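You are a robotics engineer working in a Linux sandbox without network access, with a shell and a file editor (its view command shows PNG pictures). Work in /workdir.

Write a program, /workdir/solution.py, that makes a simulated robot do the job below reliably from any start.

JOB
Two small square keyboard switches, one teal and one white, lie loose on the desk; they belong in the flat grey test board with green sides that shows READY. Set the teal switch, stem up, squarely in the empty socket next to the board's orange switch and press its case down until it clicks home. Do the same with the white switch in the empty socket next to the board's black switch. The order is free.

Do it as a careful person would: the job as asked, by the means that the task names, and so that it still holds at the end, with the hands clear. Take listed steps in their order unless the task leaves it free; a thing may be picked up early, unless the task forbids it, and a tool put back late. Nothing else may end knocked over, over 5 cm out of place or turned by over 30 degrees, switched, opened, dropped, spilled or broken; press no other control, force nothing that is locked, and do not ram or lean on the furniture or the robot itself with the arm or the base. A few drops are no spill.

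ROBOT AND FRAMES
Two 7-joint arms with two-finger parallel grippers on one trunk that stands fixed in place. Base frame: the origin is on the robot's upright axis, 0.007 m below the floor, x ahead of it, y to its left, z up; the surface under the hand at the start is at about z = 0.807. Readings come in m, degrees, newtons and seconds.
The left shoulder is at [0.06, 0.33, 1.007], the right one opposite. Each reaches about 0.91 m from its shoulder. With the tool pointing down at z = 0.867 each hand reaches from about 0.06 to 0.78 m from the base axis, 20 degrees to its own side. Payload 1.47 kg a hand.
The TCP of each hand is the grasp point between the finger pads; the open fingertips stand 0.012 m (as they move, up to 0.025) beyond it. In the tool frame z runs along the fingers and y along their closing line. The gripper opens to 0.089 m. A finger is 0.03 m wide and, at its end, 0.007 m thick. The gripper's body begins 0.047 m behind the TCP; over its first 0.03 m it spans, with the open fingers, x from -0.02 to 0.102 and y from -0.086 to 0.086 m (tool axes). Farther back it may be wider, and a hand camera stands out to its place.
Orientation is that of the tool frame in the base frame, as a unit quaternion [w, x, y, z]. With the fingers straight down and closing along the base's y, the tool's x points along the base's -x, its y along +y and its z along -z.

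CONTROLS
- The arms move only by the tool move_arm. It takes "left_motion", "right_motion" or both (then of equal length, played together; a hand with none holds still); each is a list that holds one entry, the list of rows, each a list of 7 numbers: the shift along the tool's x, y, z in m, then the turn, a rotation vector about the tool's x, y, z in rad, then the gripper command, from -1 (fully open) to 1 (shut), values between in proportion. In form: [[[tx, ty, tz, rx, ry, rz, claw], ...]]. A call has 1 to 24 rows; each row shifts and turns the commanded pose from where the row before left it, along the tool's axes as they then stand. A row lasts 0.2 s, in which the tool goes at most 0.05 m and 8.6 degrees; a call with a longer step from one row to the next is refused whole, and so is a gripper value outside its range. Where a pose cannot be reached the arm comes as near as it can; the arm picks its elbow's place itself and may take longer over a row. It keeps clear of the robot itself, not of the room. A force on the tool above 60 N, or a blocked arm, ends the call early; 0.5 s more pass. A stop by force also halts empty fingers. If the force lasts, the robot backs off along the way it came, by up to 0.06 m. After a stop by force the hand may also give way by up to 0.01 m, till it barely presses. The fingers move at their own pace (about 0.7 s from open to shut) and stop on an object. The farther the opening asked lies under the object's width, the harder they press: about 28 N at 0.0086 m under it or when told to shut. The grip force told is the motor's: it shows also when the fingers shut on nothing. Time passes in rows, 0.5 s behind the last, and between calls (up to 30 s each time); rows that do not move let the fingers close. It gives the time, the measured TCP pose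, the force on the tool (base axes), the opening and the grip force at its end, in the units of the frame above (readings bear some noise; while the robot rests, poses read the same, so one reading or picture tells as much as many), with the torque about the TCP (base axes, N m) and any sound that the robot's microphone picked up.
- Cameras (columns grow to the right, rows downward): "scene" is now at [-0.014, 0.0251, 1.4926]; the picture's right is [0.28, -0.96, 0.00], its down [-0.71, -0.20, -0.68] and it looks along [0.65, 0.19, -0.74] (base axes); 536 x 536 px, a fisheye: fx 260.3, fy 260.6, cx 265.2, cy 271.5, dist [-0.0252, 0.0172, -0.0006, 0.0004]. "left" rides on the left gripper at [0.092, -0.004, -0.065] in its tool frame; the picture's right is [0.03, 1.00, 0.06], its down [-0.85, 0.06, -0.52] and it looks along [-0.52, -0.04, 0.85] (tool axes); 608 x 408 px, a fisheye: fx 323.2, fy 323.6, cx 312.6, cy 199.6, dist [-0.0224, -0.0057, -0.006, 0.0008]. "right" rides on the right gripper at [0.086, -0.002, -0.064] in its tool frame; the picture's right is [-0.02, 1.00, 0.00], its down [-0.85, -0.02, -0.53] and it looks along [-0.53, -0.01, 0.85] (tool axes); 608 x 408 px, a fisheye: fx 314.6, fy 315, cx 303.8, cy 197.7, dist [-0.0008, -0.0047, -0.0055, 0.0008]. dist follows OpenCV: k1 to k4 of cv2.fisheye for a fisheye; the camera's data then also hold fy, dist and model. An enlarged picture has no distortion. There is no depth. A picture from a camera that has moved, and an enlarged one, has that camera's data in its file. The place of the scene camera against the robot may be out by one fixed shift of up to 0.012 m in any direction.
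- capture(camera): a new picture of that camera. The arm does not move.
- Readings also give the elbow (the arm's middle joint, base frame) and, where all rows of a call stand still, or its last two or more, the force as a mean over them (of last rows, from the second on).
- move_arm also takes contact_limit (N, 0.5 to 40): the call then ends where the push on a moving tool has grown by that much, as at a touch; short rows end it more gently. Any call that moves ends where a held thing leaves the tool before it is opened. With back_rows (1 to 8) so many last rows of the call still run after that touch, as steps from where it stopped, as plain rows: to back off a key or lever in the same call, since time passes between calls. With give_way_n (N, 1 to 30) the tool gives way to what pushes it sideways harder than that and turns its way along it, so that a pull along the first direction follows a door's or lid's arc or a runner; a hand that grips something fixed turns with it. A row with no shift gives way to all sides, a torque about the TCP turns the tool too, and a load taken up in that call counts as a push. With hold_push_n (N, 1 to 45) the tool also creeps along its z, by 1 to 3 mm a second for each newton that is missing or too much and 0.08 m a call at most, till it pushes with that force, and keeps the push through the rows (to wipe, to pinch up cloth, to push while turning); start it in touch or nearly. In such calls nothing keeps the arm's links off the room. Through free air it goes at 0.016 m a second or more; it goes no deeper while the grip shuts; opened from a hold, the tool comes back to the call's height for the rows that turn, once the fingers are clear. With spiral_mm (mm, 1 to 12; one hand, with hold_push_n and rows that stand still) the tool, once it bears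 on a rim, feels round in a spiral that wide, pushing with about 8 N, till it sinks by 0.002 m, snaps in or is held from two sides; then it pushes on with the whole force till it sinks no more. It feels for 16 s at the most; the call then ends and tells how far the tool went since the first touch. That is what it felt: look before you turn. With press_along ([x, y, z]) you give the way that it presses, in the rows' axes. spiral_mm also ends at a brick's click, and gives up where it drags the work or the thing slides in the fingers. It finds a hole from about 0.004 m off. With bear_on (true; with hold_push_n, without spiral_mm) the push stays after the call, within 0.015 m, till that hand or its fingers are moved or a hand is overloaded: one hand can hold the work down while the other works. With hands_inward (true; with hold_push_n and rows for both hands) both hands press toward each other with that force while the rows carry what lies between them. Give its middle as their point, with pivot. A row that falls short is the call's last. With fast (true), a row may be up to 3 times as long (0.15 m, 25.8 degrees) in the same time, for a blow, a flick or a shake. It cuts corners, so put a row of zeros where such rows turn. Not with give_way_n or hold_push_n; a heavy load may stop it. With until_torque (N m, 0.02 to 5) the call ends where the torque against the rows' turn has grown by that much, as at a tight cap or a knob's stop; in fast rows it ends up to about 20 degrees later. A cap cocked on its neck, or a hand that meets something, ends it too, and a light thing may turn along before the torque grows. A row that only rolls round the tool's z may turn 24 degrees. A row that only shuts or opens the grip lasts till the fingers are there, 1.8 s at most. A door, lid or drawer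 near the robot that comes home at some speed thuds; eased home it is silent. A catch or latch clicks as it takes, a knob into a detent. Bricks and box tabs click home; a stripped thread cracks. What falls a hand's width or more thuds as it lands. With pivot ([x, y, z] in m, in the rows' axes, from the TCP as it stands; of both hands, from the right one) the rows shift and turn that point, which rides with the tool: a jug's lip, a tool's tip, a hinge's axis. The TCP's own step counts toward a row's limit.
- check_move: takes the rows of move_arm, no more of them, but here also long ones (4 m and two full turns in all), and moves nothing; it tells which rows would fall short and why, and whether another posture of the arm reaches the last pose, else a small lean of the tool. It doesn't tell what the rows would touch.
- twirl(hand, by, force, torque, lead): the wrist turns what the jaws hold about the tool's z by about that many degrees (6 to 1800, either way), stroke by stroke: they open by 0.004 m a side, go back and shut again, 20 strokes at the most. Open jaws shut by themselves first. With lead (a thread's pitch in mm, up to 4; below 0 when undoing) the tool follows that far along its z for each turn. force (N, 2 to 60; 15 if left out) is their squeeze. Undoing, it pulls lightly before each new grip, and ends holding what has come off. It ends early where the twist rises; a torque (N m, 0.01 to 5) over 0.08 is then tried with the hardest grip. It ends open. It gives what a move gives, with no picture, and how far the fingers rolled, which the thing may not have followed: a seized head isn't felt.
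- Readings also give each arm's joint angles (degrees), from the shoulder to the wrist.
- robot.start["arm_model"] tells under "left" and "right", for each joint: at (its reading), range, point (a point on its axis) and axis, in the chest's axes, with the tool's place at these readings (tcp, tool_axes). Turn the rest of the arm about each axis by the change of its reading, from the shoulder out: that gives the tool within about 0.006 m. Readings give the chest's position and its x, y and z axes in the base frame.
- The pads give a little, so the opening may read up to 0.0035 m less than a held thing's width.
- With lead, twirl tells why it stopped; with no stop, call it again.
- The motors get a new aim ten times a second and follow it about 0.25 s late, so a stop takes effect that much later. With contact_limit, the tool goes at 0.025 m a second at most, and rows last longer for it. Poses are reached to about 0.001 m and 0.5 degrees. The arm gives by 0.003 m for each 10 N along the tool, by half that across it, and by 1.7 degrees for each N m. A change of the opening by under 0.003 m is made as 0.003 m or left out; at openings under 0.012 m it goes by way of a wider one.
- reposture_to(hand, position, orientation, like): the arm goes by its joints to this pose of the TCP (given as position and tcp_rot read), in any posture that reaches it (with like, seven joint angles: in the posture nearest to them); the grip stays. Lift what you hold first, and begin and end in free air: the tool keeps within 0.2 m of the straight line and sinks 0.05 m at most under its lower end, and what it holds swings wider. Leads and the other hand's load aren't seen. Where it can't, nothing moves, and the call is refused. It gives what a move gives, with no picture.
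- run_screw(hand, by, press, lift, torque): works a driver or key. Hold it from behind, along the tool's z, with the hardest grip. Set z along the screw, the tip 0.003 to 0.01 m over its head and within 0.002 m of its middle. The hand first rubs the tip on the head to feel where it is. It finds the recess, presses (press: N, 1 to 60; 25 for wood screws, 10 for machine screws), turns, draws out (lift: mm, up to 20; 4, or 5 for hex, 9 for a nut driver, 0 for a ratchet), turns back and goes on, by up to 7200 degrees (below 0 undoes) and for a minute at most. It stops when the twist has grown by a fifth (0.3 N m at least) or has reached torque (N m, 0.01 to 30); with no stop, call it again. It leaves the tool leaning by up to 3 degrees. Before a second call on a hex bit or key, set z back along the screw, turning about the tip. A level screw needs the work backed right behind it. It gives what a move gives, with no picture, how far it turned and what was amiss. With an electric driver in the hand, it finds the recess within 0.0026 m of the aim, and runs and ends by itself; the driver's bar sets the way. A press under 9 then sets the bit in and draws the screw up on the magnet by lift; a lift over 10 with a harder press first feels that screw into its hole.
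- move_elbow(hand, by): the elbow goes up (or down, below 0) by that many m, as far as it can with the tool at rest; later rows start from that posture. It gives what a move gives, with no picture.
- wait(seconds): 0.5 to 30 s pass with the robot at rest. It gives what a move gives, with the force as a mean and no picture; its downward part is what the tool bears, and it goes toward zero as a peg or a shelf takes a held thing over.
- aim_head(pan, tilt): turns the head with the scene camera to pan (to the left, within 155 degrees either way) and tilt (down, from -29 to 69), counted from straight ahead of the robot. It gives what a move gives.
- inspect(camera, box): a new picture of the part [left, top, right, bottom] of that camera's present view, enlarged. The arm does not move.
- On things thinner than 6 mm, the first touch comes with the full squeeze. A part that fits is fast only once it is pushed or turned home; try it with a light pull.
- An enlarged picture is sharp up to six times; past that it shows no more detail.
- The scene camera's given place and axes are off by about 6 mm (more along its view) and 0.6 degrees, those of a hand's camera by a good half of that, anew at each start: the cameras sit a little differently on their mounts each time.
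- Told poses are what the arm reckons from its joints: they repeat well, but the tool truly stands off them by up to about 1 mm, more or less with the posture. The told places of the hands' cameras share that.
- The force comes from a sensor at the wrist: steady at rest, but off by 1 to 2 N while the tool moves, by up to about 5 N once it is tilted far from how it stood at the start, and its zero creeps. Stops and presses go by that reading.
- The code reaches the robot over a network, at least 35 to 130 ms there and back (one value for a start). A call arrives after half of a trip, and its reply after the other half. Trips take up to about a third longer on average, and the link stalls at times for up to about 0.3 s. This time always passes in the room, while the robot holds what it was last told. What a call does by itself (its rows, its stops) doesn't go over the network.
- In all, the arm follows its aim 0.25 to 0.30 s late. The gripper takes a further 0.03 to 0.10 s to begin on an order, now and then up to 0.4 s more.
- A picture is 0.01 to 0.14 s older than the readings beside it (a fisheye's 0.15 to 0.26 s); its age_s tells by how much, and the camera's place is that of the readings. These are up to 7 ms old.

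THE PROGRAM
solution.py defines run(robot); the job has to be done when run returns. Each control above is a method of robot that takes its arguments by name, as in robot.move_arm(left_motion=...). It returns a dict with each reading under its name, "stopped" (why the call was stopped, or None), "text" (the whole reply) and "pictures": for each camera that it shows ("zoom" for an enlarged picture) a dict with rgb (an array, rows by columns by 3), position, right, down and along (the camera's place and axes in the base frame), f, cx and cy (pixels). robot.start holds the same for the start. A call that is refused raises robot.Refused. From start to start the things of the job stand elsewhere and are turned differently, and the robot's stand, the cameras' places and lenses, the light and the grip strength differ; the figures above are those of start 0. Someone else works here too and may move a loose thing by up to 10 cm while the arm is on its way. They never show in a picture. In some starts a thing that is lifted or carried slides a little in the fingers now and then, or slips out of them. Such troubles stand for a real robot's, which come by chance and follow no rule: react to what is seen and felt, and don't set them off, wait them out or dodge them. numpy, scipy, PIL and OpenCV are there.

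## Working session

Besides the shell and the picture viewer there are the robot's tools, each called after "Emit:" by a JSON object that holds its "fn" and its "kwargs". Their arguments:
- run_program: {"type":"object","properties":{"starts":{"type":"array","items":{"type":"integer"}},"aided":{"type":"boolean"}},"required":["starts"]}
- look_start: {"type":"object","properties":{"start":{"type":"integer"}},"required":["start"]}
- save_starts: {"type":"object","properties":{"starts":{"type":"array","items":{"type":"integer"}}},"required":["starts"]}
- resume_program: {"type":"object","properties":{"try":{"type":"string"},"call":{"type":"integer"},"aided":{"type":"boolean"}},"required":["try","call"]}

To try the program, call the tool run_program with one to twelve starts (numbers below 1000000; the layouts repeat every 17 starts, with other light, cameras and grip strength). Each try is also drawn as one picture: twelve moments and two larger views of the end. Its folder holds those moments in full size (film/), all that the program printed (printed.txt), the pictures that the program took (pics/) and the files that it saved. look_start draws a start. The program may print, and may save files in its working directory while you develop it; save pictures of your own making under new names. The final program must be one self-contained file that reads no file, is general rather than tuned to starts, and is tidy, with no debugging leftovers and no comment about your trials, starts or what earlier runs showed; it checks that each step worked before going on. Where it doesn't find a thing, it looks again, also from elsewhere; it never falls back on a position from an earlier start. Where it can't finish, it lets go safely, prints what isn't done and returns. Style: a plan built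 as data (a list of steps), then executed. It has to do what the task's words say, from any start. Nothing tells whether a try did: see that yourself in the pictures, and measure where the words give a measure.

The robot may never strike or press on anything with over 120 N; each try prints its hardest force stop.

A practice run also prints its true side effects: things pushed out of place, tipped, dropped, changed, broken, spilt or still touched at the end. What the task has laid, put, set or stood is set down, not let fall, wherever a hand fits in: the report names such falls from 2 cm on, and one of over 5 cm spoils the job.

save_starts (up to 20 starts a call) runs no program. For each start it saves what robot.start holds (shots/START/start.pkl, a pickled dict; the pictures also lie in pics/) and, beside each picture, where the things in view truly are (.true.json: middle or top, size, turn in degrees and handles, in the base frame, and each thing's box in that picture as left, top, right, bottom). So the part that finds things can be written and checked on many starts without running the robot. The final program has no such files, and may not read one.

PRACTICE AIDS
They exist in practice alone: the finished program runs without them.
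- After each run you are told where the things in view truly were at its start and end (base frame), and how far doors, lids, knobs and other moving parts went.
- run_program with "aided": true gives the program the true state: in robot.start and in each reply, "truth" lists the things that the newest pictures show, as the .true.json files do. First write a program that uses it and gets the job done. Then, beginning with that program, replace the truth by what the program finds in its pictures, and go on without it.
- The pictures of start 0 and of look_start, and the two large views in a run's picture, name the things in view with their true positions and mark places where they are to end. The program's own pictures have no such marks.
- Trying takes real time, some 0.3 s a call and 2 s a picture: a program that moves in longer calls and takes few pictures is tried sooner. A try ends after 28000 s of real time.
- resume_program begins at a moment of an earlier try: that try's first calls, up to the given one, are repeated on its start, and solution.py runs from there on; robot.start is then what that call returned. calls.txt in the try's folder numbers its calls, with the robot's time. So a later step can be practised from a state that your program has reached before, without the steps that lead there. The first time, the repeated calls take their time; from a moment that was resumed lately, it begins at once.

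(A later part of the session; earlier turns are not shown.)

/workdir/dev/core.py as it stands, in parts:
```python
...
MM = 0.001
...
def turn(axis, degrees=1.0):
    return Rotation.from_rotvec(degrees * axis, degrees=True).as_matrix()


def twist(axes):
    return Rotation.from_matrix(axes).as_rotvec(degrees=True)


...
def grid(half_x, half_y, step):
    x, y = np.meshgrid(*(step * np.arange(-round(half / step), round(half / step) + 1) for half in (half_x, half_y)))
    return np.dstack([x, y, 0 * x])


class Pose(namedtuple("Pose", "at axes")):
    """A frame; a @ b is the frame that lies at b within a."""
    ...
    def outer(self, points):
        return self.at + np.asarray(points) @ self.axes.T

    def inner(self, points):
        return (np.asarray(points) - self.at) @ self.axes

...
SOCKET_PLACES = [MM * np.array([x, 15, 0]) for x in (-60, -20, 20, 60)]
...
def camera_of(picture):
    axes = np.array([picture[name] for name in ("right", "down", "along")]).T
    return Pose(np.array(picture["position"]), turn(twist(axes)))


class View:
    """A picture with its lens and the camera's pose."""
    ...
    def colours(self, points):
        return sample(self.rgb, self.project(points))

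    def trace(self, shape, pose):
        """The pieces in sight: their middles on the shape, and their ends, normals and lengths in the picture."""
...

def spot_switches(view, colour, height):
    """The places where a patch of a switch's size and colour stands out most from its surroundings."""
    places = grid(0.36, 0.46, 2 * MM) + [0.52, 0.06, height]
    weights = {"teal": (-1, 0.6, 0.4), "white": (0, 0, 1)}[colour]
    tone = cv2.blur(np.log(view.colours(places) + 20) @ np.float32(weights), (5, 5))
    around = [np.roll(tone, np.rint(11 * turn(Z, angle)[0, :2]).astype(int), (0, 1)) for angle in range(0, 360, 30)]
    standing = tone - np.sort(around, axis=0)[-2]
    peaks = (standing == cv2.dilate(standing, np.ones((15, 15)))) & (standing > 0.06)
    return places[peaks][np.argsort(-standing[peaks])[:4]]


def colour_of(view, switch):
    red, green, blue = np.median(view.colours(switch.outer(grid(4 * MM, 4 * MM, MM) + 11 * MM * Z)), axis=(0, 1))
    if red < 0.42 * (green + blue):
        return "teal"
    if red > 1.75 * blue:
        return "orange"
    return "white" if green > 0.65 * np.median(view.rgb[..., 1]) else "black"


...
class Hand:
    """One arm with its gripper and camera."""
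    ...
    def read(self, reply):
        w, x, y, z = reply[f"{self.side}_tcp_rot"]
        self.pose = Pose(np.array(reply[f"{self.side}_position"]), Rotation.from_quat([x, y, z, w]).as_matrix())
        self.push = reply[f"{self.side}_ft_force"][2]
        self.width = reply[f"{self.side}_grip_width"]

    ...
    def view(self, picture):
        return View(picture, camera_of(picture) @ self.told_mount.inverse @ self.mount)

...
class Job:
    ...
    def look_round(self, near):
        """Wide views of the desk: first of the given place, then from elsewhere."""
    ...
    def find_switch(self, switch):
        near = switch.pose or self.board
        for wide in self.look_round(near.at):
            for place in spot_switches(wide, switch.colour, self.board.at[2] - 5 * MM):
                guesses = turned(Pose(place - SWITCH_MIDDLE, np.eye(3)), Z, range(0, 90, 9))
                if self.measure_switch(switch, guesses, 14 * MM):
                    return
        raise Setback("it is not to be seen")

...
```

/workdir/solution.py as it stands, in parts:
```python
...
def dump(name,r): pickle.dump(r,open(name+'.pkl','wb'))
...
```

```bash
cd /workdir && python3 - <<'E'
s=open('dev/core.py').read()
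a=s.index("def spot_switches"); b=s.index("def colour_of")
s=s[:a]+'''def spot_switches(view, colour, near):
    """The places round that point where a patch of a switch's size and colour stands out from a plain ground."""
    places = grid(0.36, 0.46, 2 * MM) + [0.52, 0.06, near[2]]
    weights = {"teal": (-1, 0.6, 0.4), "white": (-0.4, 0, 1)}[colour]
    tone = cv2.blur(np.log(view.colours(places) + 20) @ np.float32(weights), (5, 5))
    circle = [np.rint(11 * turn(Z, angle)[0, :2]).astype(int) for angle in range(0, 360, 30)]
    around = np.sort([np.roll(tone, step, (0, 1)) for step in circle], axis=0)
    standing = (tone - around[-2]) / (around[-2] - around[3] + 0.05)
    standing /= 1 + (np.linalg.norm(places - near, axis=2) / 0.25) ** 2
    peaks = (standing == cv2.dilate(standing, np.ones((15, 15)))) & (standing > 0.15)
    return places[peaks][np.argsort(-standing[peaks])[:5]]


'''+s[b:]
s=s.replace('''        near = switch.pose or self.board
        for wide in self.look_round(near.at):
            for place in spot_switches(wide, switch.colour, self.board.at[2] - 5 * MM):''','''        near = np.r_[(switch.pose or self.board).at[:2], self.board.at[2] - 5 * MM]
        for wide in self.look_round(near):
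            for place in spot_switches(wide, switch.colour, near):''')
open('dev/core.py','w').write(s)
E
cat > dev/hooks.py <<'E'


# ======== development hooks
import pickle as _pk, sys as _sys
np.set_printoptions(suppress=True, precision=1, linewidth=200)
_S = dict(truth=[], n=0, ims=[], t=0, call=0)
_log = open('log.txt', 'w')
def _p(*a): print(*a, file=_log, flush=True)
class _Robot:
    def __init__(s, r): s.r = r; s.start = r.start; s.Refused = r.Refused
    def __getattr__(s, name):
        def call(**k):
            r = getattr(s.r, name)(**k); _S['call'] += 1
            if r.get('truth'): _S['truth'] = r['truth']
            if name == 'inspect': _S['pic'] = r['pictures']['zoom']
            if name == 'move_arm':
                h = 'left' if 'left_motion' in k else 'right'; _S['t'] = r['time']
                _p('   ', _S['call'], h[0], len(k[h + '_motion'][0]), 'CL' if 'contact_limit' in k else '', r['time'], r[h + '_position'], 'F', r[h + '_ft_force'], 'w', r[h + '_grip_width'], r[h + '_grip_force'], (r['stopped'] or '')[:90], r.get('heard', ''))
            return r
        return call
_fit = fit
def fit(view, shape, guesses, reach, *a, **k):
    share, pose = _fit(view, shape, guesses, reach, *a, **k)
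    name = next((n for n, v in globals().items() if v is shape), 'FINGERS'); err = ''
    T = _S['truth']; sw = [t for t in T if t['name'] == 'hot-swap switch']; bo = [t for t in T if t['name'] == 'hot-swap board']
    if 'SWITCH' in name and sw:
        c = pose.outer(.0082 * Z); t = min(sw, key=lambda t: np.linalg.norm(c - t['centre']))
        err = f"err {(c - t['centre']) * 1000} yaw {(pose.yaw - t['yaw'] + 45) % 90 - 45:.1f} truetilt {t['tilt']}"
    elif name in ('BOARD', 'SOCKET') and bo:
        B = Pose(np.array(bo[0]['centre']) + .01 * Z, turn(Z, bo[0]['yaw']))
        c = B.at if name == 'BOARD' else min(B.outer(SOCKET_PLACES), key=lambda p: np.linalg.norm(p - pose.at))
        err = f"err {(pose.at - c) * 1000} yaw {(pose.yaw - B.yaw + 45) % 90 - 45:.1f}"
    g = guesses[len(guesses) // 2]
    _p(f"  fit{_S['n']} {name} {share:.2f} at {pose.at * 1000} yaw {pose.yaw:.1f} tilt {pose.tilt:.1f} d {g.inner(pose.at) * 1000} {twist(g.axes.T @ pose.axes)} {err}")
    im = np.uint8(view.rgb).copy()
    for p, q in view.trace(shape, pose)[1]:
        cv2.line(im, tuple(np.int32((p * .7 + q * .3) * 16)), tuple(np.int32((p * .3 + q * .7) * 16)), (255, 0, 255), 1, cv2.LINE_AA, 4)
    cv2.putText(im, f"{_S['n']} {name} {share:.2f}", (5, 24), 0, .8, (255, 255, 0), 2)
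    cv2.imwrite(f"fit{_S['n']:03d}.jpg", im[..., ::-1])
    _pk.dump(dict(name=name, pic=_S['pic'], camera=tuple(view.camera), guesses=[tuple(g) for g in guesses], reach=reach, a=a, k=k, pose=tuple(pose), share=share, truth=T), open(f"fit{_S['n']:03d}.pkl", 'wb'))
    _S['n'] += 1
    return share, pose
_bp = build_plan
def build_plan(*a):
    def wrap(st):
        def act(job, sw):
            _p('STEP', st.title)
            try: return st.action(job, sw)
            except Exception as e: _p('SETBACK', st.title, e); raise
        return st._replace(action=act)
    return [wrap(st) for st in _bp(*a)]
_run = run
def run(robot):
    _run(_Robot(robot)); print('time', _S['t'], 'fits', _S['n'])
E
cat > dev/build.sh <<'E'
cd /workdir && cat dev/core.py dev/hooks.py $1 > solution.py
E
sh dev/build.sh; df -h /workdir | tail -1
```

```text
/dev/vda        252G  1.8G   80G   3% /
```

Emit:
{"fn": "run_program", "kwargs": {"starts": [0,13], "aided": true}}

```text
start 0: the program ran to its end; ended at 73 s after 76 calls; force stops 0; side effects: none; picture: runs/010_start0/film.png
truly, at the start (base frame, m): hot-swap board middle [0.328, 0.012, 0.817], turned 129.0 degrees; mouse middle [0.534, 0.405, 0.83], turned -95.0 degrees; mouse scroll wheel middle [0.563, 0.396, 0.837], turned to 0.0 degrees (shut 0.0, open 360.0); hot-swap switch middle [0.499, 0.18, 0.815], turned -84.0 degrees; hot-swap switch middle [0.405, 0.168, 0.815], turned -80.0 degrees; hot-swap switch middle [0.33, -0.013, 0.831], turned 129.0 degrees; hot-swap switch middle [0.304, 0.018, 0.831], turned 129.0 degrees; hot-swap board test button middle [0.31, 0.075, 0.829], slid to -0.0 (shut 0.0, open 0.002); desk keyboard second control key middle [0.507, 0.549, 0.836], slid to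 -0.0 (shut 0.0, open 0.004); desk keyboard second shift key middle [0.523, 0.566, 0.836], slid to -0.0 (shut 0.0, open 0.004); desk keyboard menu key middle [0.503, 0.573, 0.836], slid to -0.0 (shut 0.0, open 0.004); desk keyboard enter key middle [0.543, 0.565, 0.836], slid to -0.0 (shut 0.0, open 0.004); desk keyboard backslash key middle [0.563, 0.56, 0.836], slid to -0.0 (shut 0.0, open 0.004); desk down button middle [0.264, -0.087, 0.744], slid to -0.0 (shut 0.0, open 0.002); desk sitting height button middle [0.267, -0.116, 0.744], slid to -0.0 (shut 0.0, open 0.002); desk up button middle [0.26, -0.058, 0.744], slid to -0.0 (shut 0.0, open 0.002)
truly, at the end (base frame, m): hot-swap board middle [0.329, 0.011, 0.817], turned 130.0 degrees; computer glass door middle [0.563, -0.368, 0.932], turned to 0.0 degrees (shut 0.0, open 100.0); computer power button middle [0.582, -0.509, 1.067], slid to -0.0 (shut 0.0, open 0.002); hot-swap board test button middle [0.309, 0.073, 0.829], slid to -0.0 (shut 0.0, open 0.002); mouse middle [0.534, 0.405, 0.83], turned -95.0 degrees; hot-swap switch middle [0.279, 0.047, 0.832], turned -50.0 degrees; desk standing height button middle [0.271, -0.145, 0.744], slid to -0.0 (shut 0.0, open 0.002); hot-swap switch middle [0.356, -0.045, 0.832], turned -50.0 degrees; desk sitting height button middle [0.267, -0.116, 0.744], slid to -0.0 (shut 0.0, open 0.002); desk keyboard second control key middle [0.507, 0.549, 0.836], slid to -0.0 (shut 0.0, open 0.004); hot-swap switch middle [0.304, 0.017, 0.832], turned 130.0 degrees; hot-swap switch middle [0.33, -0.014, 0.832], turned 130.0 degrees; desk keyboard menu key middle [0.503, 0.573, 0.836], slid to -0.0 (shut 0.0, open 0.004); desk down button middle [0.264, -0.087, 0.744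], slid to -0.0 (shut 0.0, open 0.002); desk keyboard second shift key middle [0.523, 0.566, 0.836], slid to -0.0 (shut 0.0, open 0.004); desk keyboard function key middle [0.499, 0.596, 0.836], slid to -0.0 (shut 0.0, open 0.004)
truly, parts that move: mouse scroll wheel turns from 0 (shut) to 360 (open) degrees: 0 at the start, 0 to 0 on the way, 0 at the end; hot-swap board test button slides from 0 (shut) to 2 (open) mm: -0 at the start, -0 to -0 on the way, -0 at the end; desk keyboard second control key slides from 0 (shut) to 4 (open) mm: -0 at the start, -0 to -0 on the way, -0 at the end; desk keyboard second shift key slides from 0 (shut) to 4 (open) mm: -0 at the start, -0 to -0 on the way, -0 at the end; desk keyboard menu key slides from 0 (shut) to 4 (open) mm: -0 at the start, -0 to -0 on the way, -0 at the end; desk keyboard enter key slides from 0 (shut) to 4 (open) mm: -0 at the start, -0 to -0 on the way, -0 at the end; desk keyboard backslash key slides from 0 (shut) to 4 (open) mm: -0 at the start, -0 to -0 on the way, -0 at the end; desk down button slides from 0 (shut) to 2 (open) mm: -0 at the start, -0 to -0 on the way, -0 at the end
Done: seating the teal switch next to the orange one.
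Done: seating the white switch next to the black one.
time 73.1 fits 21

start 13: the program ran to its end; ended at 170 s after 152 calls; force stops 0; side effects: none; picture: runs/010_start13/film.png
truly, at the start (base frame, m): hot-swap board middle [0.546, -0.118, 0.81], turned 55.0 degrees; hot-swap switch middle [0.522, -0.126, 0.825], turned 55.0 degrees; computer glass door middle [0.739, -0.45, 0.925], turned to 0.0 degrees (shut 0.0, open 100.0); hot-swap switch middle [0.545, -0.093, 0.825], turned 55.0 degrees; hot-swap board test button middle [0.6, -0.083, 0.822], slid to -0.0 (shut 0.0, open 0.002); desk standing height button middle [0.469, -0.201, 0.737], slid to -0.0 (shut 0.0, open 0.002); desk sitting height button middle [0.468, -0.172, 0.737], slid to -0.0 (shut 0.0, open 0.002); desk down button middle [0.467, -0.143, 0.737], slid to -0.0 (shut 0.0, open 0.002); desk up button middle [0.466, -0.114, 0.737], slid to -0.0 (shut 0.0, open 0.002); hot-swap switch middle [0.626, 0.092, 0.808], turned -88.0 degrees; computer power button middle [0.745, -0.592, 1.06], slid to -0.0 (shut 0.0, open 0.002); hot-swap switch middle [0.742, 0.097, 0.808], turned -84.0 degrees
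truly, at the end (base frame, m): hot-swap board middle [0.546, -0.119, 0.81], turned 55.0 degrees; hot-swap switch middle [0.523, -0.127, 0.825], turned 55.0 degrees; desk standing height button middle [0.469, -0.201, 0.737], slid to -0.0 (shut 0.0, open 0.002); desk sitting height button middle [0.468, -0.172, 0.737], slid to -0.0 (shut 0.0, open 0.002); desk down button middle [0.467, -0.143, 0.737], slid to -0.0 (shut 0.0, open 0.002); hot-swap switch middle [0.545, -0.094, 0.825], turned 55.0 degrees; desk up button middle [0.466, -0.114, 0.737], slid to -0.0 (shut 0.0, open 0.002)
truly, parts that move: computer glass door turns from 0 (shut) to 100 (open) degrees: 0 at the start, 0 to 0 on the way, 0 at the end; hot-swap board test button slides from 0 (shut) to 2 (open) mm: -0 at the start, -0 to -0 on the way, -0 at the end; desk standing height button slides from 0 (shut) to 2 (open) mm: -0 at the start, -0 to -0 on the way, -0 at the end; desk sitting height button slides from 0 (shut) to 2 (open) mm: -0 at the start, -0 to -0 on the way, -0 at the end; desk down button slides from 0 (shut) to 2 (open) mm: -0 at the start, -0 to -0 on the way, -0 at the end; desk up button slides from 0 (shut) to 2 (open) mm: -0 at the start, -0 to -0 on the way, -0 at the end; computer power button slides from 0 (shut) to 2 (open) mm: -0 at the start, -0 to -0 on the way, -0 at the end; mouse scroll wheel turns from 0 (shut) to 360 (open) degrees: 0 at the start, 0 to 0 on the way, 0 at the end
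Could not pick up the teal switch: it is not between the fingers
Could not pick up the teal switch: it is not between the fingers
Could not pick up the teal switch: it is not between the fingers
Could not pick up the teal switch: it is not between the fingers
Could not pick up the teal switch: it is not between the fingers
Could not pick up the teal switch: it is not between the fingers
NOT done: seating the teal switch next to the orange one.
Done: seating the white switch next to the black one.
time 169.7 fits 43
```

```bash
cd /workdir && cat > dev/m.py <<'E'
import sys,cv2,numpy as np
ims=[];D=None
for a in sys.argv[1:]:
    if not a.isdigit(): D=a; continue
    im=cv2.imread(f'runs/{D}/fit{int(a):03d}.jpg'); ims.append(cv2.resize(im,(500,500),interpolation=cv2.INTER_AREA))
n=3 if len(ims)<=6 else 4
while len(ims)%n: ims.append(ims[0]*0)
cv2.imwrite('dev/a.png',np.vstack([np.hstack(ims[i:i+n]) for i in range(0,len(ims),n)]))
E
head -62 runs/010_start0/log.txt | cut -c1-190; grep -E "fit|SETB" runs/010_start13/log.txt | head -13 | cut -c1-190; python3 dev/m.py 010_start0 1 5 7 010_start13 2 4 5
```

```text
STEP make room
    1 r 7  3.4 [0.2806, -0.3296, 1.0778] F [0.2, 0.6, -0.2] w 0.0887 0.0  
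    2 r 1  5.1 [0.2797, -0.33, 1.0767] F [-0.1, 0.8, 0.0] w 0.0887 0.1  
STEP find the board
    3 l 8  7.3 [0.3088, 0.0162, 1.0201] F [0.5, -0.4, 0.1] w 0.0341 0.0  
    4 l 1  8.2 [0.3087, 0.0168, 1.0199] F [-0.1, -0.2, -0.2] w 0.0341 0.1  
  fit0 FINGERS 1.00 at [ 307.2   11.  1022.8] yaw -0.1 tilt 179.7 d [ 1.5 -5.8 -2.9] [-0.   0.3  0.1] 
  fit1 BOARD 0.87 at [328.8  12.9 826.8] yaw 129.6 tilt 0.2 d [1.2 1.6 6.8] [-0.1 -0.1 -2.4] err [ 0.8  0.9 -0.2] yaw 0.6
STEP find the teal switch
    8 l 1  10.0 [0.3, 0.0134, 1.02] F [0.3, 0.2, -0.1] w 0.0341 0.1  
    9 l 1  10.8 [0.3002, 0.0135, 1.0201] F [0.2, 0.0, -0.2] w 0.0341 0.1  
  fit2 SWITCH 0.37 at [361.6 -43.8 810.9] yaw 39.5 tilt 0.9 d [ 4.1 -3.9 -2.9] [ 0.7  0.6 -5.5] err [ 31.8 -30.9 -11.9] yaw 0.5 truetilt 0
  fit3 SWITCH 0.77 at [498.9 180.8 807.3] yaw 6.2 tilt 0.2 d [ 8.3 -4.3 -6.5] [  0.2  -0.1 -38.8] err [-0.1  0.8  0.5] yaw 0.2 truetilt 0
STEP choose a grip on the teal switch
STEP go to the teal switch
    13 l 8  13.7 [0.4986, 0.1803, 0.9091] F [0.2, 0.1, -0.1] w 0.0341 0.0  
    14 l 1  14.5 [0.4989, 0.1808, 0.8763] F [-0.4, 0.5, 0.0] w 0.0341 0.0  
  fit4 FINGERS 1.00 at [499.  181.3 876.2] yaw 6.2 tilt 179.7 d [-0.1  0.5  0.1] [ 0.1  0.2 -0.1] 
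  fit5 SWITCH 0.95 at [499.1 180.4 807.5] yaw 5.8 tilt 0.3 d [ 0.2 -0.5  0.3] [-0.2 -0.4 -0.4] err [0.1 0.4 0.7] yaw -0.2 truetilt 0
STEP pick up the teal switch
    17 l 1  15.7 [0.4993, 0.1794, 0.8569] F [-0.4, 0.1, -0.2] w 0.0239 0.0  
    18 l 10 CL 18.4 [0.4989, 0.18, 0.8366] F [-0.2, -0.2, 0.0] w 0.0239 0.1  
  fit6 SWITCH 0.96 at [498.6 180.9 807. ] yaw 5.8 tilt 0.3 d [-0.4  0.6 -0.6] [0.  0.1 0. ] err [-0.4  0.9  0.2] yaw -0.2 truetilt 0
    20 l 1  19.6 [0.499, 0.18, 0.8368] F [-0.1, -0.1, 0.0] w 0.0149 27.8  
STEP set the teal switch in next to the orange one
    21 l 2  20.6 [0.4991, 0.1795, 0.8754] F [0.4, -0.1, -0.2] w 0.0149 27.8  
    22 l 14  24.1 [0.3567, -0.0439, 0.8751] F [0.2, 0.2, -0.1] w 0.0149 27.5  
  fit7 SOCKET 0.78 at [354.8 -43.4 826.7] yaw 39.4 tilt 0.5 d [-0.8  0.   0.1] [ 0.1 -0.5 -0.2] err [ 0.7  0.7 -0.3] yaw 0.4
  fit8 HELD_SWITCH 0.96 at [356.2 -44.5 845.1] yaw 39.7 tilt 0.3 d [-0.3 -1.  -0.2] [-0.1  0.1  0.1] err [0.2 0.6 0.3] yaw -0.3 truetilt 0
    24 l 1  25.1 [0.3556, -0.0439, 0.8599] F [-0.1, 0.0, -0.3] w 0.0149 27.0  
    25 l 5 CL 26.7 [0.3563, -0.0433, 0.8546] F [-0.1, -0.1, 0.2] w 0.0149 27.4 stopped in row 5 (left hand): the force on the tool changed by as much as was asked; the c 
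STEP press the teal switch home
    26 l 1  27.5 [0.3565, -0.0438, 0.8545] F [-0.4, 0.6, 4.2] w 0.0149 27.8  
    27 l 1  28.3 [0.3564, -0.0442, 0.8547] F [-1.5, 1.6, 8.6] w 0.0149 27.8  
    28 l 1  29.2 [0.3564, -0.0443, 0.8547] F [-2.0, 2.5, 10.5] w 0.0149 27.9  
    29 l 1  30.0 [0.3566, -0.0447, 0.8546] F [-2.6, 3.6, 15.1] w 0.0149 28.0  
    30 l 1  30.9 [0.3566, -0.0449, 0.8545] F [-3.1, 4.6, 19.9] w 0.0149 27.9  
    31 l 1  31.7 [0.3567, -0.0451, 0.8544] F [-3.7, 5.6, 24.2] w 0.0149 27.9  
    32 l 1  32.6 [0.3567, -0.0455, 0.8542] F [-3.9, 6.6, 26.4] w 0.0149 27.8  
    33 l 1  33.4 [0.3568, -0.0457, 0.8541] F [-4.3, 7.0, 30.4] w 0.0149 27.8  
    34 l 1  34.2 [0.3573, -0.0463, 0.8535] F [-4.2, 8.3, 33.1] w 0.0149 27.6  snap
    35 l 4  35.7 [0.3554, -0.0436, 0.8534] F [0.0, -0.8, -0.1] w 0.0149 28.5  
STEP check the teal switch
    36 l 1  36.7 [0.3554, -0.0436, 0.8533] F [0.1, -0.1, 0.0] w 0.0239 0.0  
    37 l 1  37.5 [0.3558, -0.0432, 0.8815] F [0.0, 0.1, -0.3] w 0.0239 0.0  
    38 l 1  38.6 [0.3554, -0.0435, 0.8816] F [-0.1, -0.2, -0.1] w 0.0341 0.0  
  fit9 SWITCH 0.86 at [355.2 -43.2 823.3] yaw 39.7 tilt 0.3 d [ 0.4 -0.1  0.1] [ 0.1 -0.3  0.3] err [ 0.2  0.8 -0.5] yaw -0.3 truetilt 0
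STEP find the board
    40 l 1  39.7 [0.3552, -0.0439, 0.9099] F [0.1, -0.3, -0.2] w 0.0341 0.1  
    41 l 6  41.7 [0.301, 0.0135, 1.02] F [0.3, -0.1, -0.5] w 0.0341 0.0  
    42 l 1  42.6 [0.2998, 0.0129, 1.0199] F [0.0, -0.1, -0.1] w 0.0341 0.0  
  fit10 BOARD 0.85 at [329.5  12.4 827.2] yaw 129.8 tilt 0.4 d [3.3 1.4 7.2] [-0.4  0.  -2.2] err [1.5 0.4 0.2] yaw -0.2
STEP find the white switch
    45 l 1  44.4 [0.3001, 0.0123, 1.0198] F [-0.1, 0.1, 0.0] w 0.0341 0.0  
    46 l 1  45.2 [0.3002, 0.0123, 1.0199] F [0.3, 0.1, -0.2] w 0.0341 0.0  
  fit11 SWITCH 0.33 at [379.1  -1.9 807.4] yaw 39.7 tilt 1.2 d [ 2.3  6.3 -6.8] [-0.7 -0.9 -5.3] err [ 24.   42.  -16.4] yaw -0.3 truetilt 0
  fit12 SWITCH 0.31 at [250.4  -0.6 826.6] yaw 6.9 tilt 1.7 d [-5.8 -6.4 12.5] [  1.1   1.3 -38. ] err [-53.3 -18.6   2.8] yaw -33.1 truetilt 0
  fit13 SWITCH 0.69 at [356.  -42.9 824.1] yaw 39.6 tilt 0.6 d [-0.6  7.8  9.9] [-0.4 -0.4 -5.4] err [0.9 1.1 0.3] yaw -0.4 truetilt 0
  fit14 SWITCH 0.77 at [405.8 168.5 808.5] yaw 10.6 tilt 0.8 d [12.9 -3.7 -5.7] [  0.2  -0.8 -34.4] err [0.7 0.4 1.7] yaw 0.6 truetilt 0
STEP choose a grip on the white switch
STEP go to the white switch
    52 l 6  48.3 [0.4052, 0.1682, 0.9088] F [0.2, -0.2, -0.2] w 0.0341 0.2  
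  fit0 FINGERS 0.98 at [ 527.9  -94.9 1017. ] yaw -0.2 tilt 179.7 d [-0.3  4.4  2.8] [-0.2  0.1  0.2] 
  fit1 BOARD 0.71 at [ 547.1 -118.1  819.8] yaw 55.4 tilt 0.6 d [ 1.1  0.5 -0.2] [-0.5 -0.3  1.4] err [ 1.1 -0.1 -0.2] yaw 0.4
  fit2 SWITCH 0.47 at [ 495.5 -154.6  833.2] yaw 55.4 tilt 0.9 d [-0.8  8.5 26.5] [-0.7 -0.6 10.4] err [-26.7 -28.6  16.4] yaw 0.4 truetilt 0
  fit3 SWITCH 0.32 at [561.  -62.7 829. ] yaw 55.2 tilt 0.8 d [-8.3  4.4 22.2] [-0.8  0.2 10.2] err [16.  30.4 12.2] yaw 0.2 truetilt 0
  fit4 SWITCH 0.75 at [742.3  96.4 802.2] yaw 6.4 tilt 0.1 d [ 9.  -2.7 -4.6] [  0.1  -0.  -38.6] err [ 0.3 -0.6  2.4] yaw 0.4 truetilt 0
  fit5 FINGERS 0.97 at [741.3  96.1 872.9] yaw 6.2 tilt 172.0 d [ 0.4 -0.2 -0.2] [-0.   0.1  0.1] 
  fit6 SWITCH 0.91 at [741.8  96.5 800. ] yaw 6.1 tilt 0.4 d [-0.5  0.2 -2.2] [-0.  -0.4 -0.3] err [-0.3 -0.5  0.2] yaw 0.1 truetilt 0
  fit7 SWITCH 0.89 at [741.5  96.6 800. ] yaw 6.1 tilt 0.4 d [-0.2  0.1 -0. ] [ 0.  0. -0.] err [-0.5 -0.4  0.2] yaw 0.1 truetilt 0
SETBACK pick up the teal switch it is not between the fingers
  fit8 BOARD 0.74 at [ 547.3 -118.3  819.8] yaw 55.4 tilt 0.6 d [ 1.1  0.2 -0.2] [-0.4 -0.4  1.4] err [ 1.3 -0.3 -0.2] yaw 0.4
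  fit9 SWITCH 0.80 at [742.3  96.7 802.3] yaw 6.1 tilt 0.5 d [ 3.5 -2.5 -4.5] [  0.   -0.5 -38.9] err [ 0.2 -0.3  2.5] yaw 0.1 truetilt 0
  fit10 FINGERS 0.98 at [740.6  96.7 872.7] yaw 6.0 tilt 171.8 d [0.9 0.1 1.4] [-0.   0.1 -0. ] 
  fit11 SWITCH 0.92 at [743.   96.2 802.2] yaw 6.1 tilt 0.7 d [ 0.7 -0.6 -0.1] [-0.2 -0.2  0. ] err [ 0.9 -0.8  2.4] yaw 0.1 truetilt 0
```

View /workdir/dev/a.png

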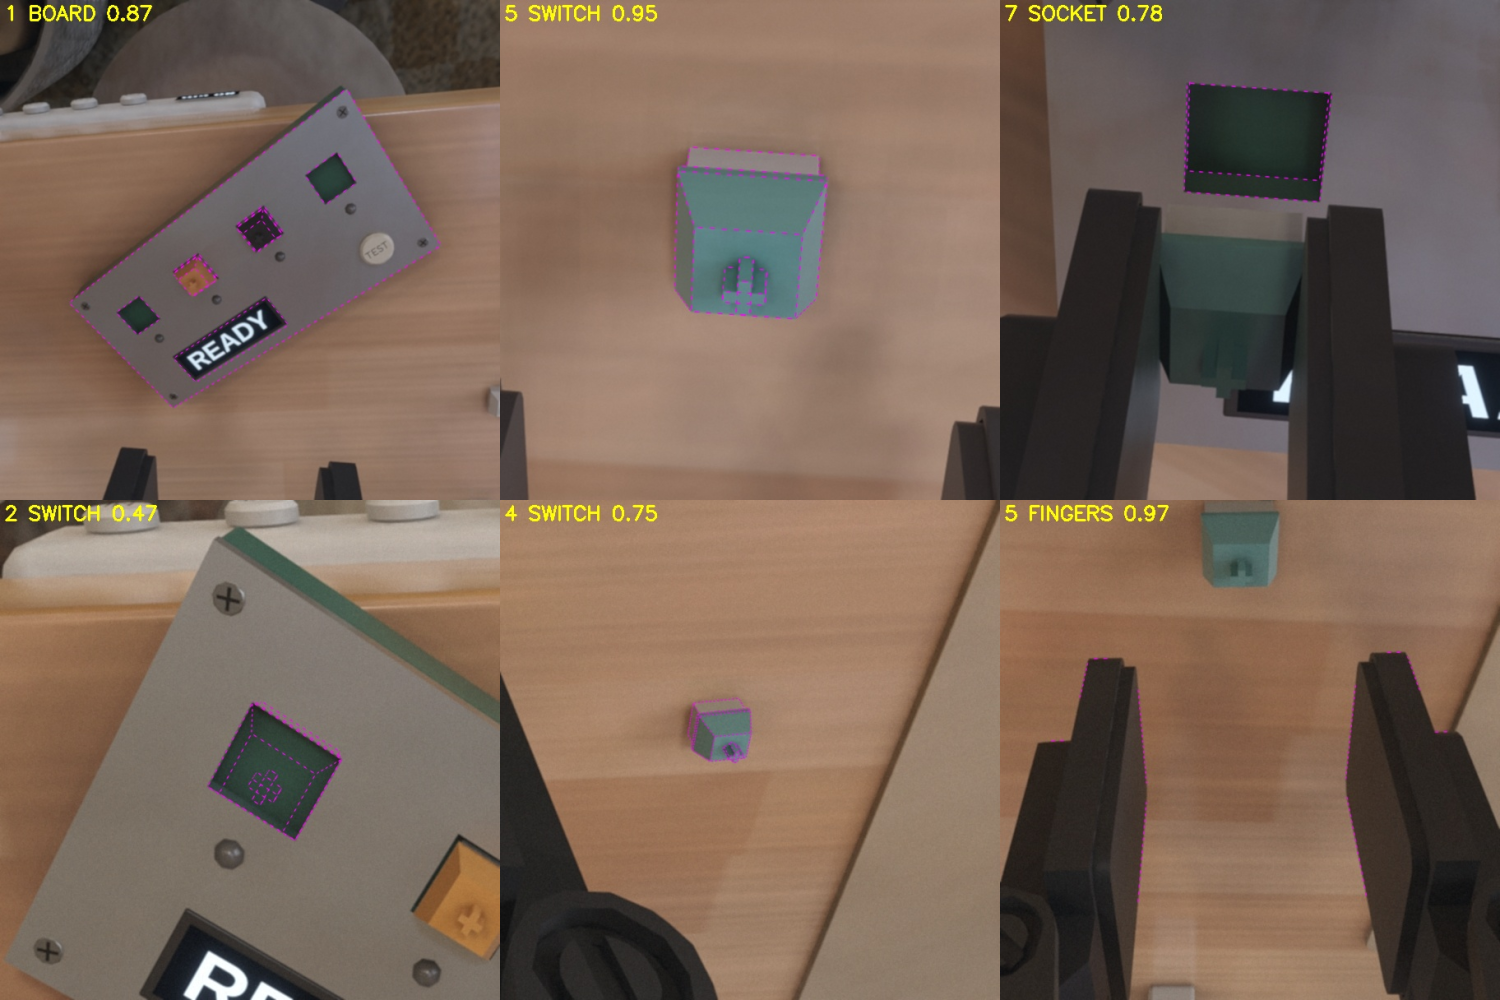

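```bash
cd /workdir && cat > dev/load.py <<'E'
import sys; sys.path.insert(0,'dev')
import core
from core import *
import pickle,glob
np.set_printoptions(suppress=True,precision=2,linewidth=190)
def load(pat,names=None):
    for f in sorted(glob.glob(f'runs/{pat}/fit*.pkl')):
        d=pickle.load(open(f,'rb'))
        if names and d['name'] not in names: continue
        d['f']=f[5:-4]; d['v']=View(d['pic'],Pose(*d['camera'])); d['pose']=Pose(*d['pose']); d['guesses']=[Pose(*g) for g in d['guesses']]
        yield d
E
python3 - <<'E'
import sys; sys.path.insert(0,'dev')
from load import *
for d in load('010*',['SWITCH']):
    c=np.median(d['v'].colours(d['pose'].outer(grid(4 * MM, 4 * MM, MM) + 11 * MM * Z)), axis=(0, 1))
    print(d['f'],round(d['share'],2),c.round(),round(c[0]/(c[1]+c[2]),2),np.median(d['v'].rgb,axis=(0,1)))
E
grep -B1 FINGERS runs/010_start13/log.txt | cut -c1-130; python3 dev/m.py 010_start13 5 7 10
```

```text
010_start0/fit002 0.37 [33. 48. 42.] 0.37 [101.  90.  84.]
010_start0/fit003 0.77 [ 86. 123. 125.] 0.35 [155. 129. 115.]
010_start0/fit005 0.95 [ 86. 125. 126.] 0.34 [153. 124. 107.]
010_start0/fit006 0.96 [59. 81. 79.] 0.37 [80. 82. 72.]
010_start0/fit009 0.86 [65. 92. 89.] 0.36 [101.  94.  94.]
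010_start0/fit011 0.33 [42. 53. 66.] 0.35 [103.  93.  89.]
010_start0/fit012 0.31 [147. 129. 121.] 0.59 [98. 87. 80.]
010_start0/fit013 0.69 [ 75. 106. 104.] 0.36 [104.  92.  86.]
010_start0/fit014 0.77 [148. 144. 148.] 0.5 [150. 121. 106.]
010_start0/fit016 0.92 [157. 155. 159.] 0.5 [157. 128. 110.]
010_start0/fit017 0.88 [118. 112. 111.] 0.53 [115.  91.  78.]
010_start0/fit020 0.83 [132. 127. 128.] 0.52 [109. 102. 107.]
010_start13/fit002 0.47 [49. 69. 58.] 0.39 [126. 113. 100.]
010_start13/fit003 0.32 [36. 47. 38.] 0.42 [109.  93.  79.]
010_start13/fit004 0.75 [ 93. 123. 119.] 0.38 [158. 126. 102.]
010_start13/fit006 0.91 [ 75. 101.  97.] 0.38 [140. 105.  81.]
010_start13/fit007 0.89 [63. 72. 63.] 0.47 [93. 81. 66.]
010_start13/fit009 0.8 [ 78. 105. 102.] 0.38 [143. 107.  82.]
010_start13/fit011 0.92 [74. 99. 95.] 0.38 [139. 104.  81.]
010_start13/fit012 0.89 [55. 65. 56.] 0.46 [90. 76. 61.]
010_start13/fit014 0.78 [ 80. 107. 103.] 0.38 [146. 110.  84.]
010_start13/fit016 0.9 [69. 93. 89.] 0.38 [129.  96.  75.]
010_start13/fit017 0.86 [58. 69. 60.] 0.45 [89. 77. 62.]
010_start13/fit019 0.77 [ 81. 108. 105.] 0.38 [149. 112.  86.]
010_start13/fit021 0.94 [ 77. 104.  99.] 0.38 [143. 107.  84.]
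010_start13/fit022 0.91 [54. 63. 54.] 0.46 [95. 76. 61.]
010_start13/fit024 0.8 [ 78. 105. 102.] 0.38 [143. 108.  82.]
010_start13/fit026 0.92 [73. 98. 93.] 0.38 [137. 102.  79.]
010_start13/fit027 0.9 [64. 76. 66.] 0.45 [109.  91.  73.]
010_start13/fit029 0.8 [ 79. 107. 104.] 0.38 [147. 111.  85.]
010_start13/fit031 0.92 [71. 95. 91.] 0.38 [132.  98.  76.]
010_start13/fit032 0.89 [63. 73. 64.] 0.46 [98. 84. 68.]
010_start13/fit034 0.38 [128. 138. 144.] 0.45 [113.  99.  78.]
010_start13/fit035 0.35 [22. 26. 31.] 0.39 [119. 103.  86.]
010_start13/fit036 0.79 [164. 156. 145.] 0.55 [160. 127. 100.]
010_start13/fit038 0.91 [149. 139. 129.] 0.55 [148. 112.  85.]
010_start13/fit039 0.83 [106.  94.  78.] 0.62 [108.  84.  66.]
010_start13/fit042 0.76 [133. 126. 119.] 0.54 [100.  90.  81.]
    4 l 1  8.5 [0.5276, -0.0993, 1.0197] F [-0.1, 0.0, -0.3] w 0.0343 0.2  
  fit0 FINGERS 0.98 at [ 527.9  -94.9 1017. ] yaw -0.2 tilt 179.7 d [-0.3  4.4  2.8] [-0.2  0.1  0.2] 
--
    15 l 1  16.2 [0.7417, 0.0963, 0.8728] F [0.0, -0.2, 0.0] w 0.0343 0.0  
  fit5 FINGERS 0.97 at [741.3  96.1 872.9] yaw 6.2 tilt 172.0 d [ 0.4 -0.2 -0.2] [-0.   0.1  0.1] 
--
    33 l 1  38.3 [0.7413, 0.0967, 0.8742] F [0.3, 0.1, -0.3] w 0.0343 0.0  
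  fit10 FINGERS 0.98 at [740.6  96.7 872.7] yaw 6.0 tilt 171.8 d [0.9 0.1 1.4] [-0.   0.1 -0. ] 
--
    50 l 1  57.9 [0.7431, 0.096, 0.8735] F [0.1, -0.4, 0.0] w 0.0343 0.1  
  fit15 FINGERS 0.98 at [742.6  95.8 873.7] yaw 6.4 tilt 171.6 d [ 0.5 -0.1 -0.3] [-0.   0.1  0. ] 
--
    67 l 1  75.7 [0.7415, 0.0957, 0.8744] F [0.4, -0.2, 0.0] w 0.0343 0.0  
  fit20 FINGERS 0.98 at [741.3  95.6 874.6] yaw 6.2 tilt 171.4 d [ 0.1 -0.  -0.3] [0.1 0.  0. ] 
--
    85 l 1  95.1 [0.7414, 0.0967, 0.8733] F [0.1, 0.0, -0.5] w 0.0343 0.1  
  fit25 FINGERS 0.98 at [741.1  96.7 874.5] yaw 6.2 tilt 171.3 d [ 0.1  0.  -1.2] [ 0.1 -0.   0. ] 
--
    104 l 1  118.2 [0.7432, 0.0967, 0.8743] F [0.0, -0.7, 0.3] w 0.0343 0.0  
  fit30 FINGERS 0.98 at [742.5  96.6 874.5] yaw 6.0 tilt 171.2 d [ 0.6 -0.  -0.3] [-0.  -0.1  0.1] 
--
    124 l 1  136.5 [0.6267, 0.0901, 0.8728] F [0.0, -0.7, 0.2] w 0.0343 0.0  
  fit37 FINGERS 0.98 at [626.5  89.6 873.1] yaw 1.6 tilt 179.3 d [ 0.2 -0.5 -0.3] [-0.  -0.1  0.2] 
```

View /workdir/dev/a.png

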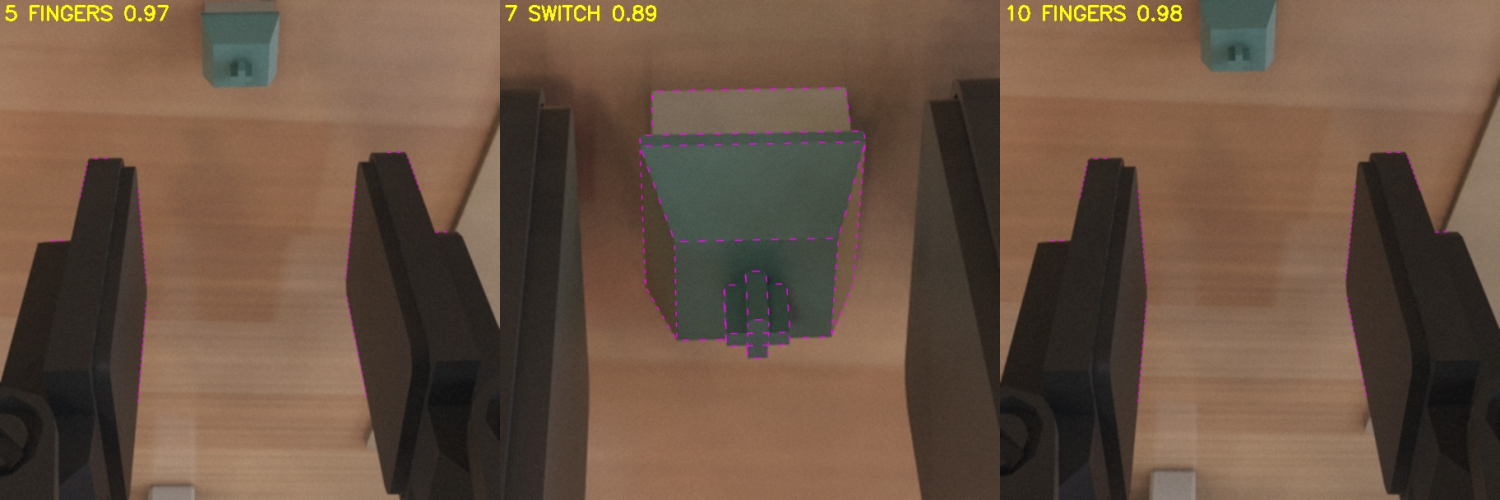

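```bash
cd /workdir && sed -n 15,42p runs/010_start13/log.txt | cut -c1-130; python3 - <<'E'
import sys; sys.path.insert(0,'dev')
from load import *
class R: start=pickle.load(open('shots/13/start.pkl','rb'))
h=Hand(R,'left')
for d in load('010_start13',['FINGERS','SWITCH']):
    if d['share']>.85 and int(d['f'][-3:])<28: print(d['f'],d['name'],(camera_of(d['pic'])@h.told_mount.inverse).at*1000,d['pic']['age_s'])
E
grep -A22 "STEP set the white" runs/010_start13/log.txt | cut -c1-170; sed -n 33,36p runs/010_start13/calls.txt | cut -c1-200
```

```text
STEP choose a grip on the teal switch
STEP go to the teal switch
    14 l 8  14.5 [0.7421, 0.0972, 0.9088] F [-0.1, 0.0, -0.4] w 0.0343 0.0  
    15 l 1  16.2 [0.7417, 0.0963, 0.8728] F [0.0, -0.2, 0.0] w 0.0343 0.0  
  fit5 FINGERS 0.97 at [741.3  96.1 872.9] yaw 6.2 tilt 172.0 d [ 0.4 -0.2 -0.2] [-0.   0.1  0.1] 
  fit6 SWITCH 0.91 at [741.8  96.5 800. ] yaw 6.1 tilt 0.4 d [-0.5  0.2 -2.2] [-0.  -0.4 -0.3] err [-0.3 -0.5  0.2] yaw 0.1 trueti
STEP pick up the teal switch
    18 l 1  18.8 [0.741, 0.0956, 0.8505] F [0.1, -0.2, -0.1] w 0.0245 0.0  
    19 l 10 CL 21.4 [0.7408, 0.0962, 0.8299] F [0.1, -0.1, -0.1] w 0.0245 0.0  
  fit7 SWITCH 0.89 at [741.5  96.6 800. ] yaw 6.1 tilt 0.4 d [-0.2  0.1 -0. ] [ 0.  0. -0.] err [-0.5 -0.4  0.2] yaw 0.1 truetilt 
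SETBACK pick up the teal switch it is not between the fingers
    21 l 2  22.8 [0.7405, 0.0967, 0.873] F [-0.4, 0.1, -0.1] w 0.0245 0.1  
STEP find the board
    22 l 1  24.5 [0.7405, 0.0955, 0.9078] F [-0.1, 0.1, -0.1] w 0.0245 0.0  
    23 l 1  26.1 [0.741, 0.0972, 0.9113] F [0.2, -0.2, -0.1] w 0.0245 0.0  
    24 l 8  28.4 [0.5166, -0.0993, 1.0204] F [-0.1, -0.1, -0.1] w 0.0343 0.0  
    25 l 1  29.2 [0.5164, -0.0998, 1.0199] F [0.1, -0.1, -0.2] w 0.0343 0.0  
  fit8 BOARD 0.74 at [ 547.3 -118.3  819.8] yaw 55.4 tilt 0.6 d [ 1.1  0.2 -0.2] [-0.4 -0.4  1.4] err [ 1.3 -0.3 -0.2] yaw 0.4
STEP find the teal switch
    28 l 6  32.9 [0.5801, 0.0957, 1.0215] F [0.4, -0.5, 0.1] w 0.0343 0.1  
    29 l 1  34.5 [0.5796, 0.0966, 1.0201] F [0.2, -0.2, -0.1] w 0.0343 0.0  
  fit9 SWITCH 0.80 at [742.3  96.7 802.3] yaw 6.1 tilt 0.5 d [ 3.5 -2.5 -4.5] [  0.   -0.5 -38.9] err [ 0.2 -0.3  2.5] yaw 0.1 tru
STEP choose a grip on the teal switch
STEP go to the teal switch
    32 l 5  37.4 [0.7416, 0.0976, 0.9114] F [0.1, 0.0, 0.0] w 0.0343 0.1  
    33 l 1  38.3 [0.7413, 0.0967, 0.8742] F [0.3, 0.1, -0.3] w 0.0343 0.0  
  fit10 FINGERS 0.98 at [740.6  96.7 872.7] yaw 6.0 tilt 171.8 d [0.9 0.1 1.4] [-0.   0.1 -0. ] 
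  fit11 SWITCH 0.92 at [743.   96.2 802.2] yaw 6.1 tilt 0.7 d [ 0.7 -0.6 -0.1] [-0.2 -0.2  0. ] err [ 0.9 -0.8  2.4] yaw 0.1 truet
010_start13/fit000 FINGERS [ 527.68  -99.43 1019.7 ] 0.225
010_start13/fit005 FINGERS [741.39  96.1  872.86] 0.218
010_start13/fit006 SWITCH [741.4   96.08 872.87] 0.235
010_start13/fit007 SWITCH [740.61  96.09 830.3 ] 0.221
010_start13/fit010 FINGERS [740.65  96.72 872.65] 0.243
010_start13/fit011 SWITCH [741.45  96.41 875.09] 0.223
010_start13/fit012 SWITCH [741.93  95.74 832.15] 0.223
010_start13/fit015 FINGERS [742.61  95.83 873.69] 0.241
010_start13/fit016 SWITCH [742.61  95.82 873.6 ] 0.235
010_start13/fit017 SWITCH [740.43  95.6  830.55] 0.244
010_start13/fit020 FINGERS [741.35  95.64 874.63] 0.244
010_start13/fit021 SWITCH [741.34  95.64 874.53] 0.214
010_start13/fit022 SWITCH [740.73  96.09 831.84] 0.215
010_start13/fit025 FINGERS [741.06  96.67 874.52] 0.219
010_start13/fit026 SWITCH [741.43  96.2  875.34] 0.229
010_start13/fit027 SWITCH [741.4   96.22 831.99] 0.236
STEP set the white switch in next to the black one
    131 l 2  144.4 [0.6275, 0.092, 0.8704] F [-0.2, -0.8, -0.4] w 0.0147 27.5  
    132 l 9  147.0 [0.571, -0.0603, 0.8704] F [-0.1, -0.5, 0.0] w 0.0147 28.1  
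  fit40 SOCKET 0.78 at [567.3 -61.3 820.1] yaw -34.8 tilt 0.8 d [-1.2 -2.1 -0.2] [-0.2 -0.7 -0.2] err [-0.8 -1.1  0.1] yaw 0.2
  fit41 HELD_SWITCH 0.81 at [569.8 -59.9 839.8] yaw -34.6 tilt 0.3 d [-0.3 -0.5 -0. ] [-0.   0.3 -0. ] err [-0.1  0.1 -0. ] yaw 0.4 truetilt 1
    134 l 1  148.3 [0.568, -0.0617, 0.854] F [-0.3, -0.7, -0.2] w 0.0147 27.5  
    135 l 5 CL 150.2 [0.5684, -0.0622, 0.8483] F [-0.3, -0.7, 0.9] w 0.0147 28.0 stopped in row 5 (left hand): the force on the tool changed by as much as was asked; the 
STEP press the white switch home
    136 l 1  151.0 [0.5687, -0.0624, 0.8482] F [-0.8, -0.2, 3.3] w 0.0147 28.1  
    137 l 1  151.9 [0.5688, -0.0623, 0.8482] F [-2.1, -0.3, 4.9] w 0.0147 28.0  
    138 l 1  152.7 [0.5687, -0.0624, 0.8482] F [-1.7, 0.6, 7.2] w 0.0147 28.0  
    139 l 1  153.5 [0.5688, -0.0624, 0.8482] F [-3.0, 0.8, 9.9] w 0.0147 27.7  
    140 l 1  154.4 [0.5687, -0.0626, 0.8481] F [-3.8, 2.3, 12.6] w 0.0147 27.8  
    141 l 1  155.2 [0.5692, -0.0629, 0.8481] F [-4.9, 2.4, 15.0] w 0.0147 27.8  
    142 l 1  156.1 [0.5698, -0.0631, 0.8483] F [-4.7, 2.3, 16.2] w 0.0147 27.5  
    143 l 1  156.9 [0.57, -0.0632, 0.8482] F [-5.8, 3.3, 18.9] w 0.0147 28.1  
    144 l 1  157.8 [0.5698, -0.0633, 0.847] F [-6.2, 3.8, 20.1] w 0.0147 28.0  snap
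    145 l 4  159.2 [0.5693, -0.0623, 0.8472] F [0.9, -2.0, 0.9] w 0.0147 27.7  
STEP check the white switch
    146 l 1  160.2 [0.5683, -0.0618, 0.8468] F [-0.1, -0.6, 0.0] w 0.0241 0.0  
    147 l 1  161.1 [0.5682, -0.0614, 0.8737] F [0.1, -0.6, 0.1] w 0.0241 0.0  
    148 l 1  162.1 [0.5687, -0.0619, 0.8749] F [0.0, -0.6, -0.1] w 0.0339 0.0  
  fit42 SWITCH 0.76 at [568.4 -61.2 816.8] yaw -34.4 tilt 0.5 d [0.8 0.7 0.1] [ 0.  -0.5  0.5] err [ 0.3 -0.2 -0. ] yaw -0.4 truetilt 0
33 38.3 s move_arm
34 38.4 s inspect
35 38.6 s inspect
36 40.9 s move_arm
```

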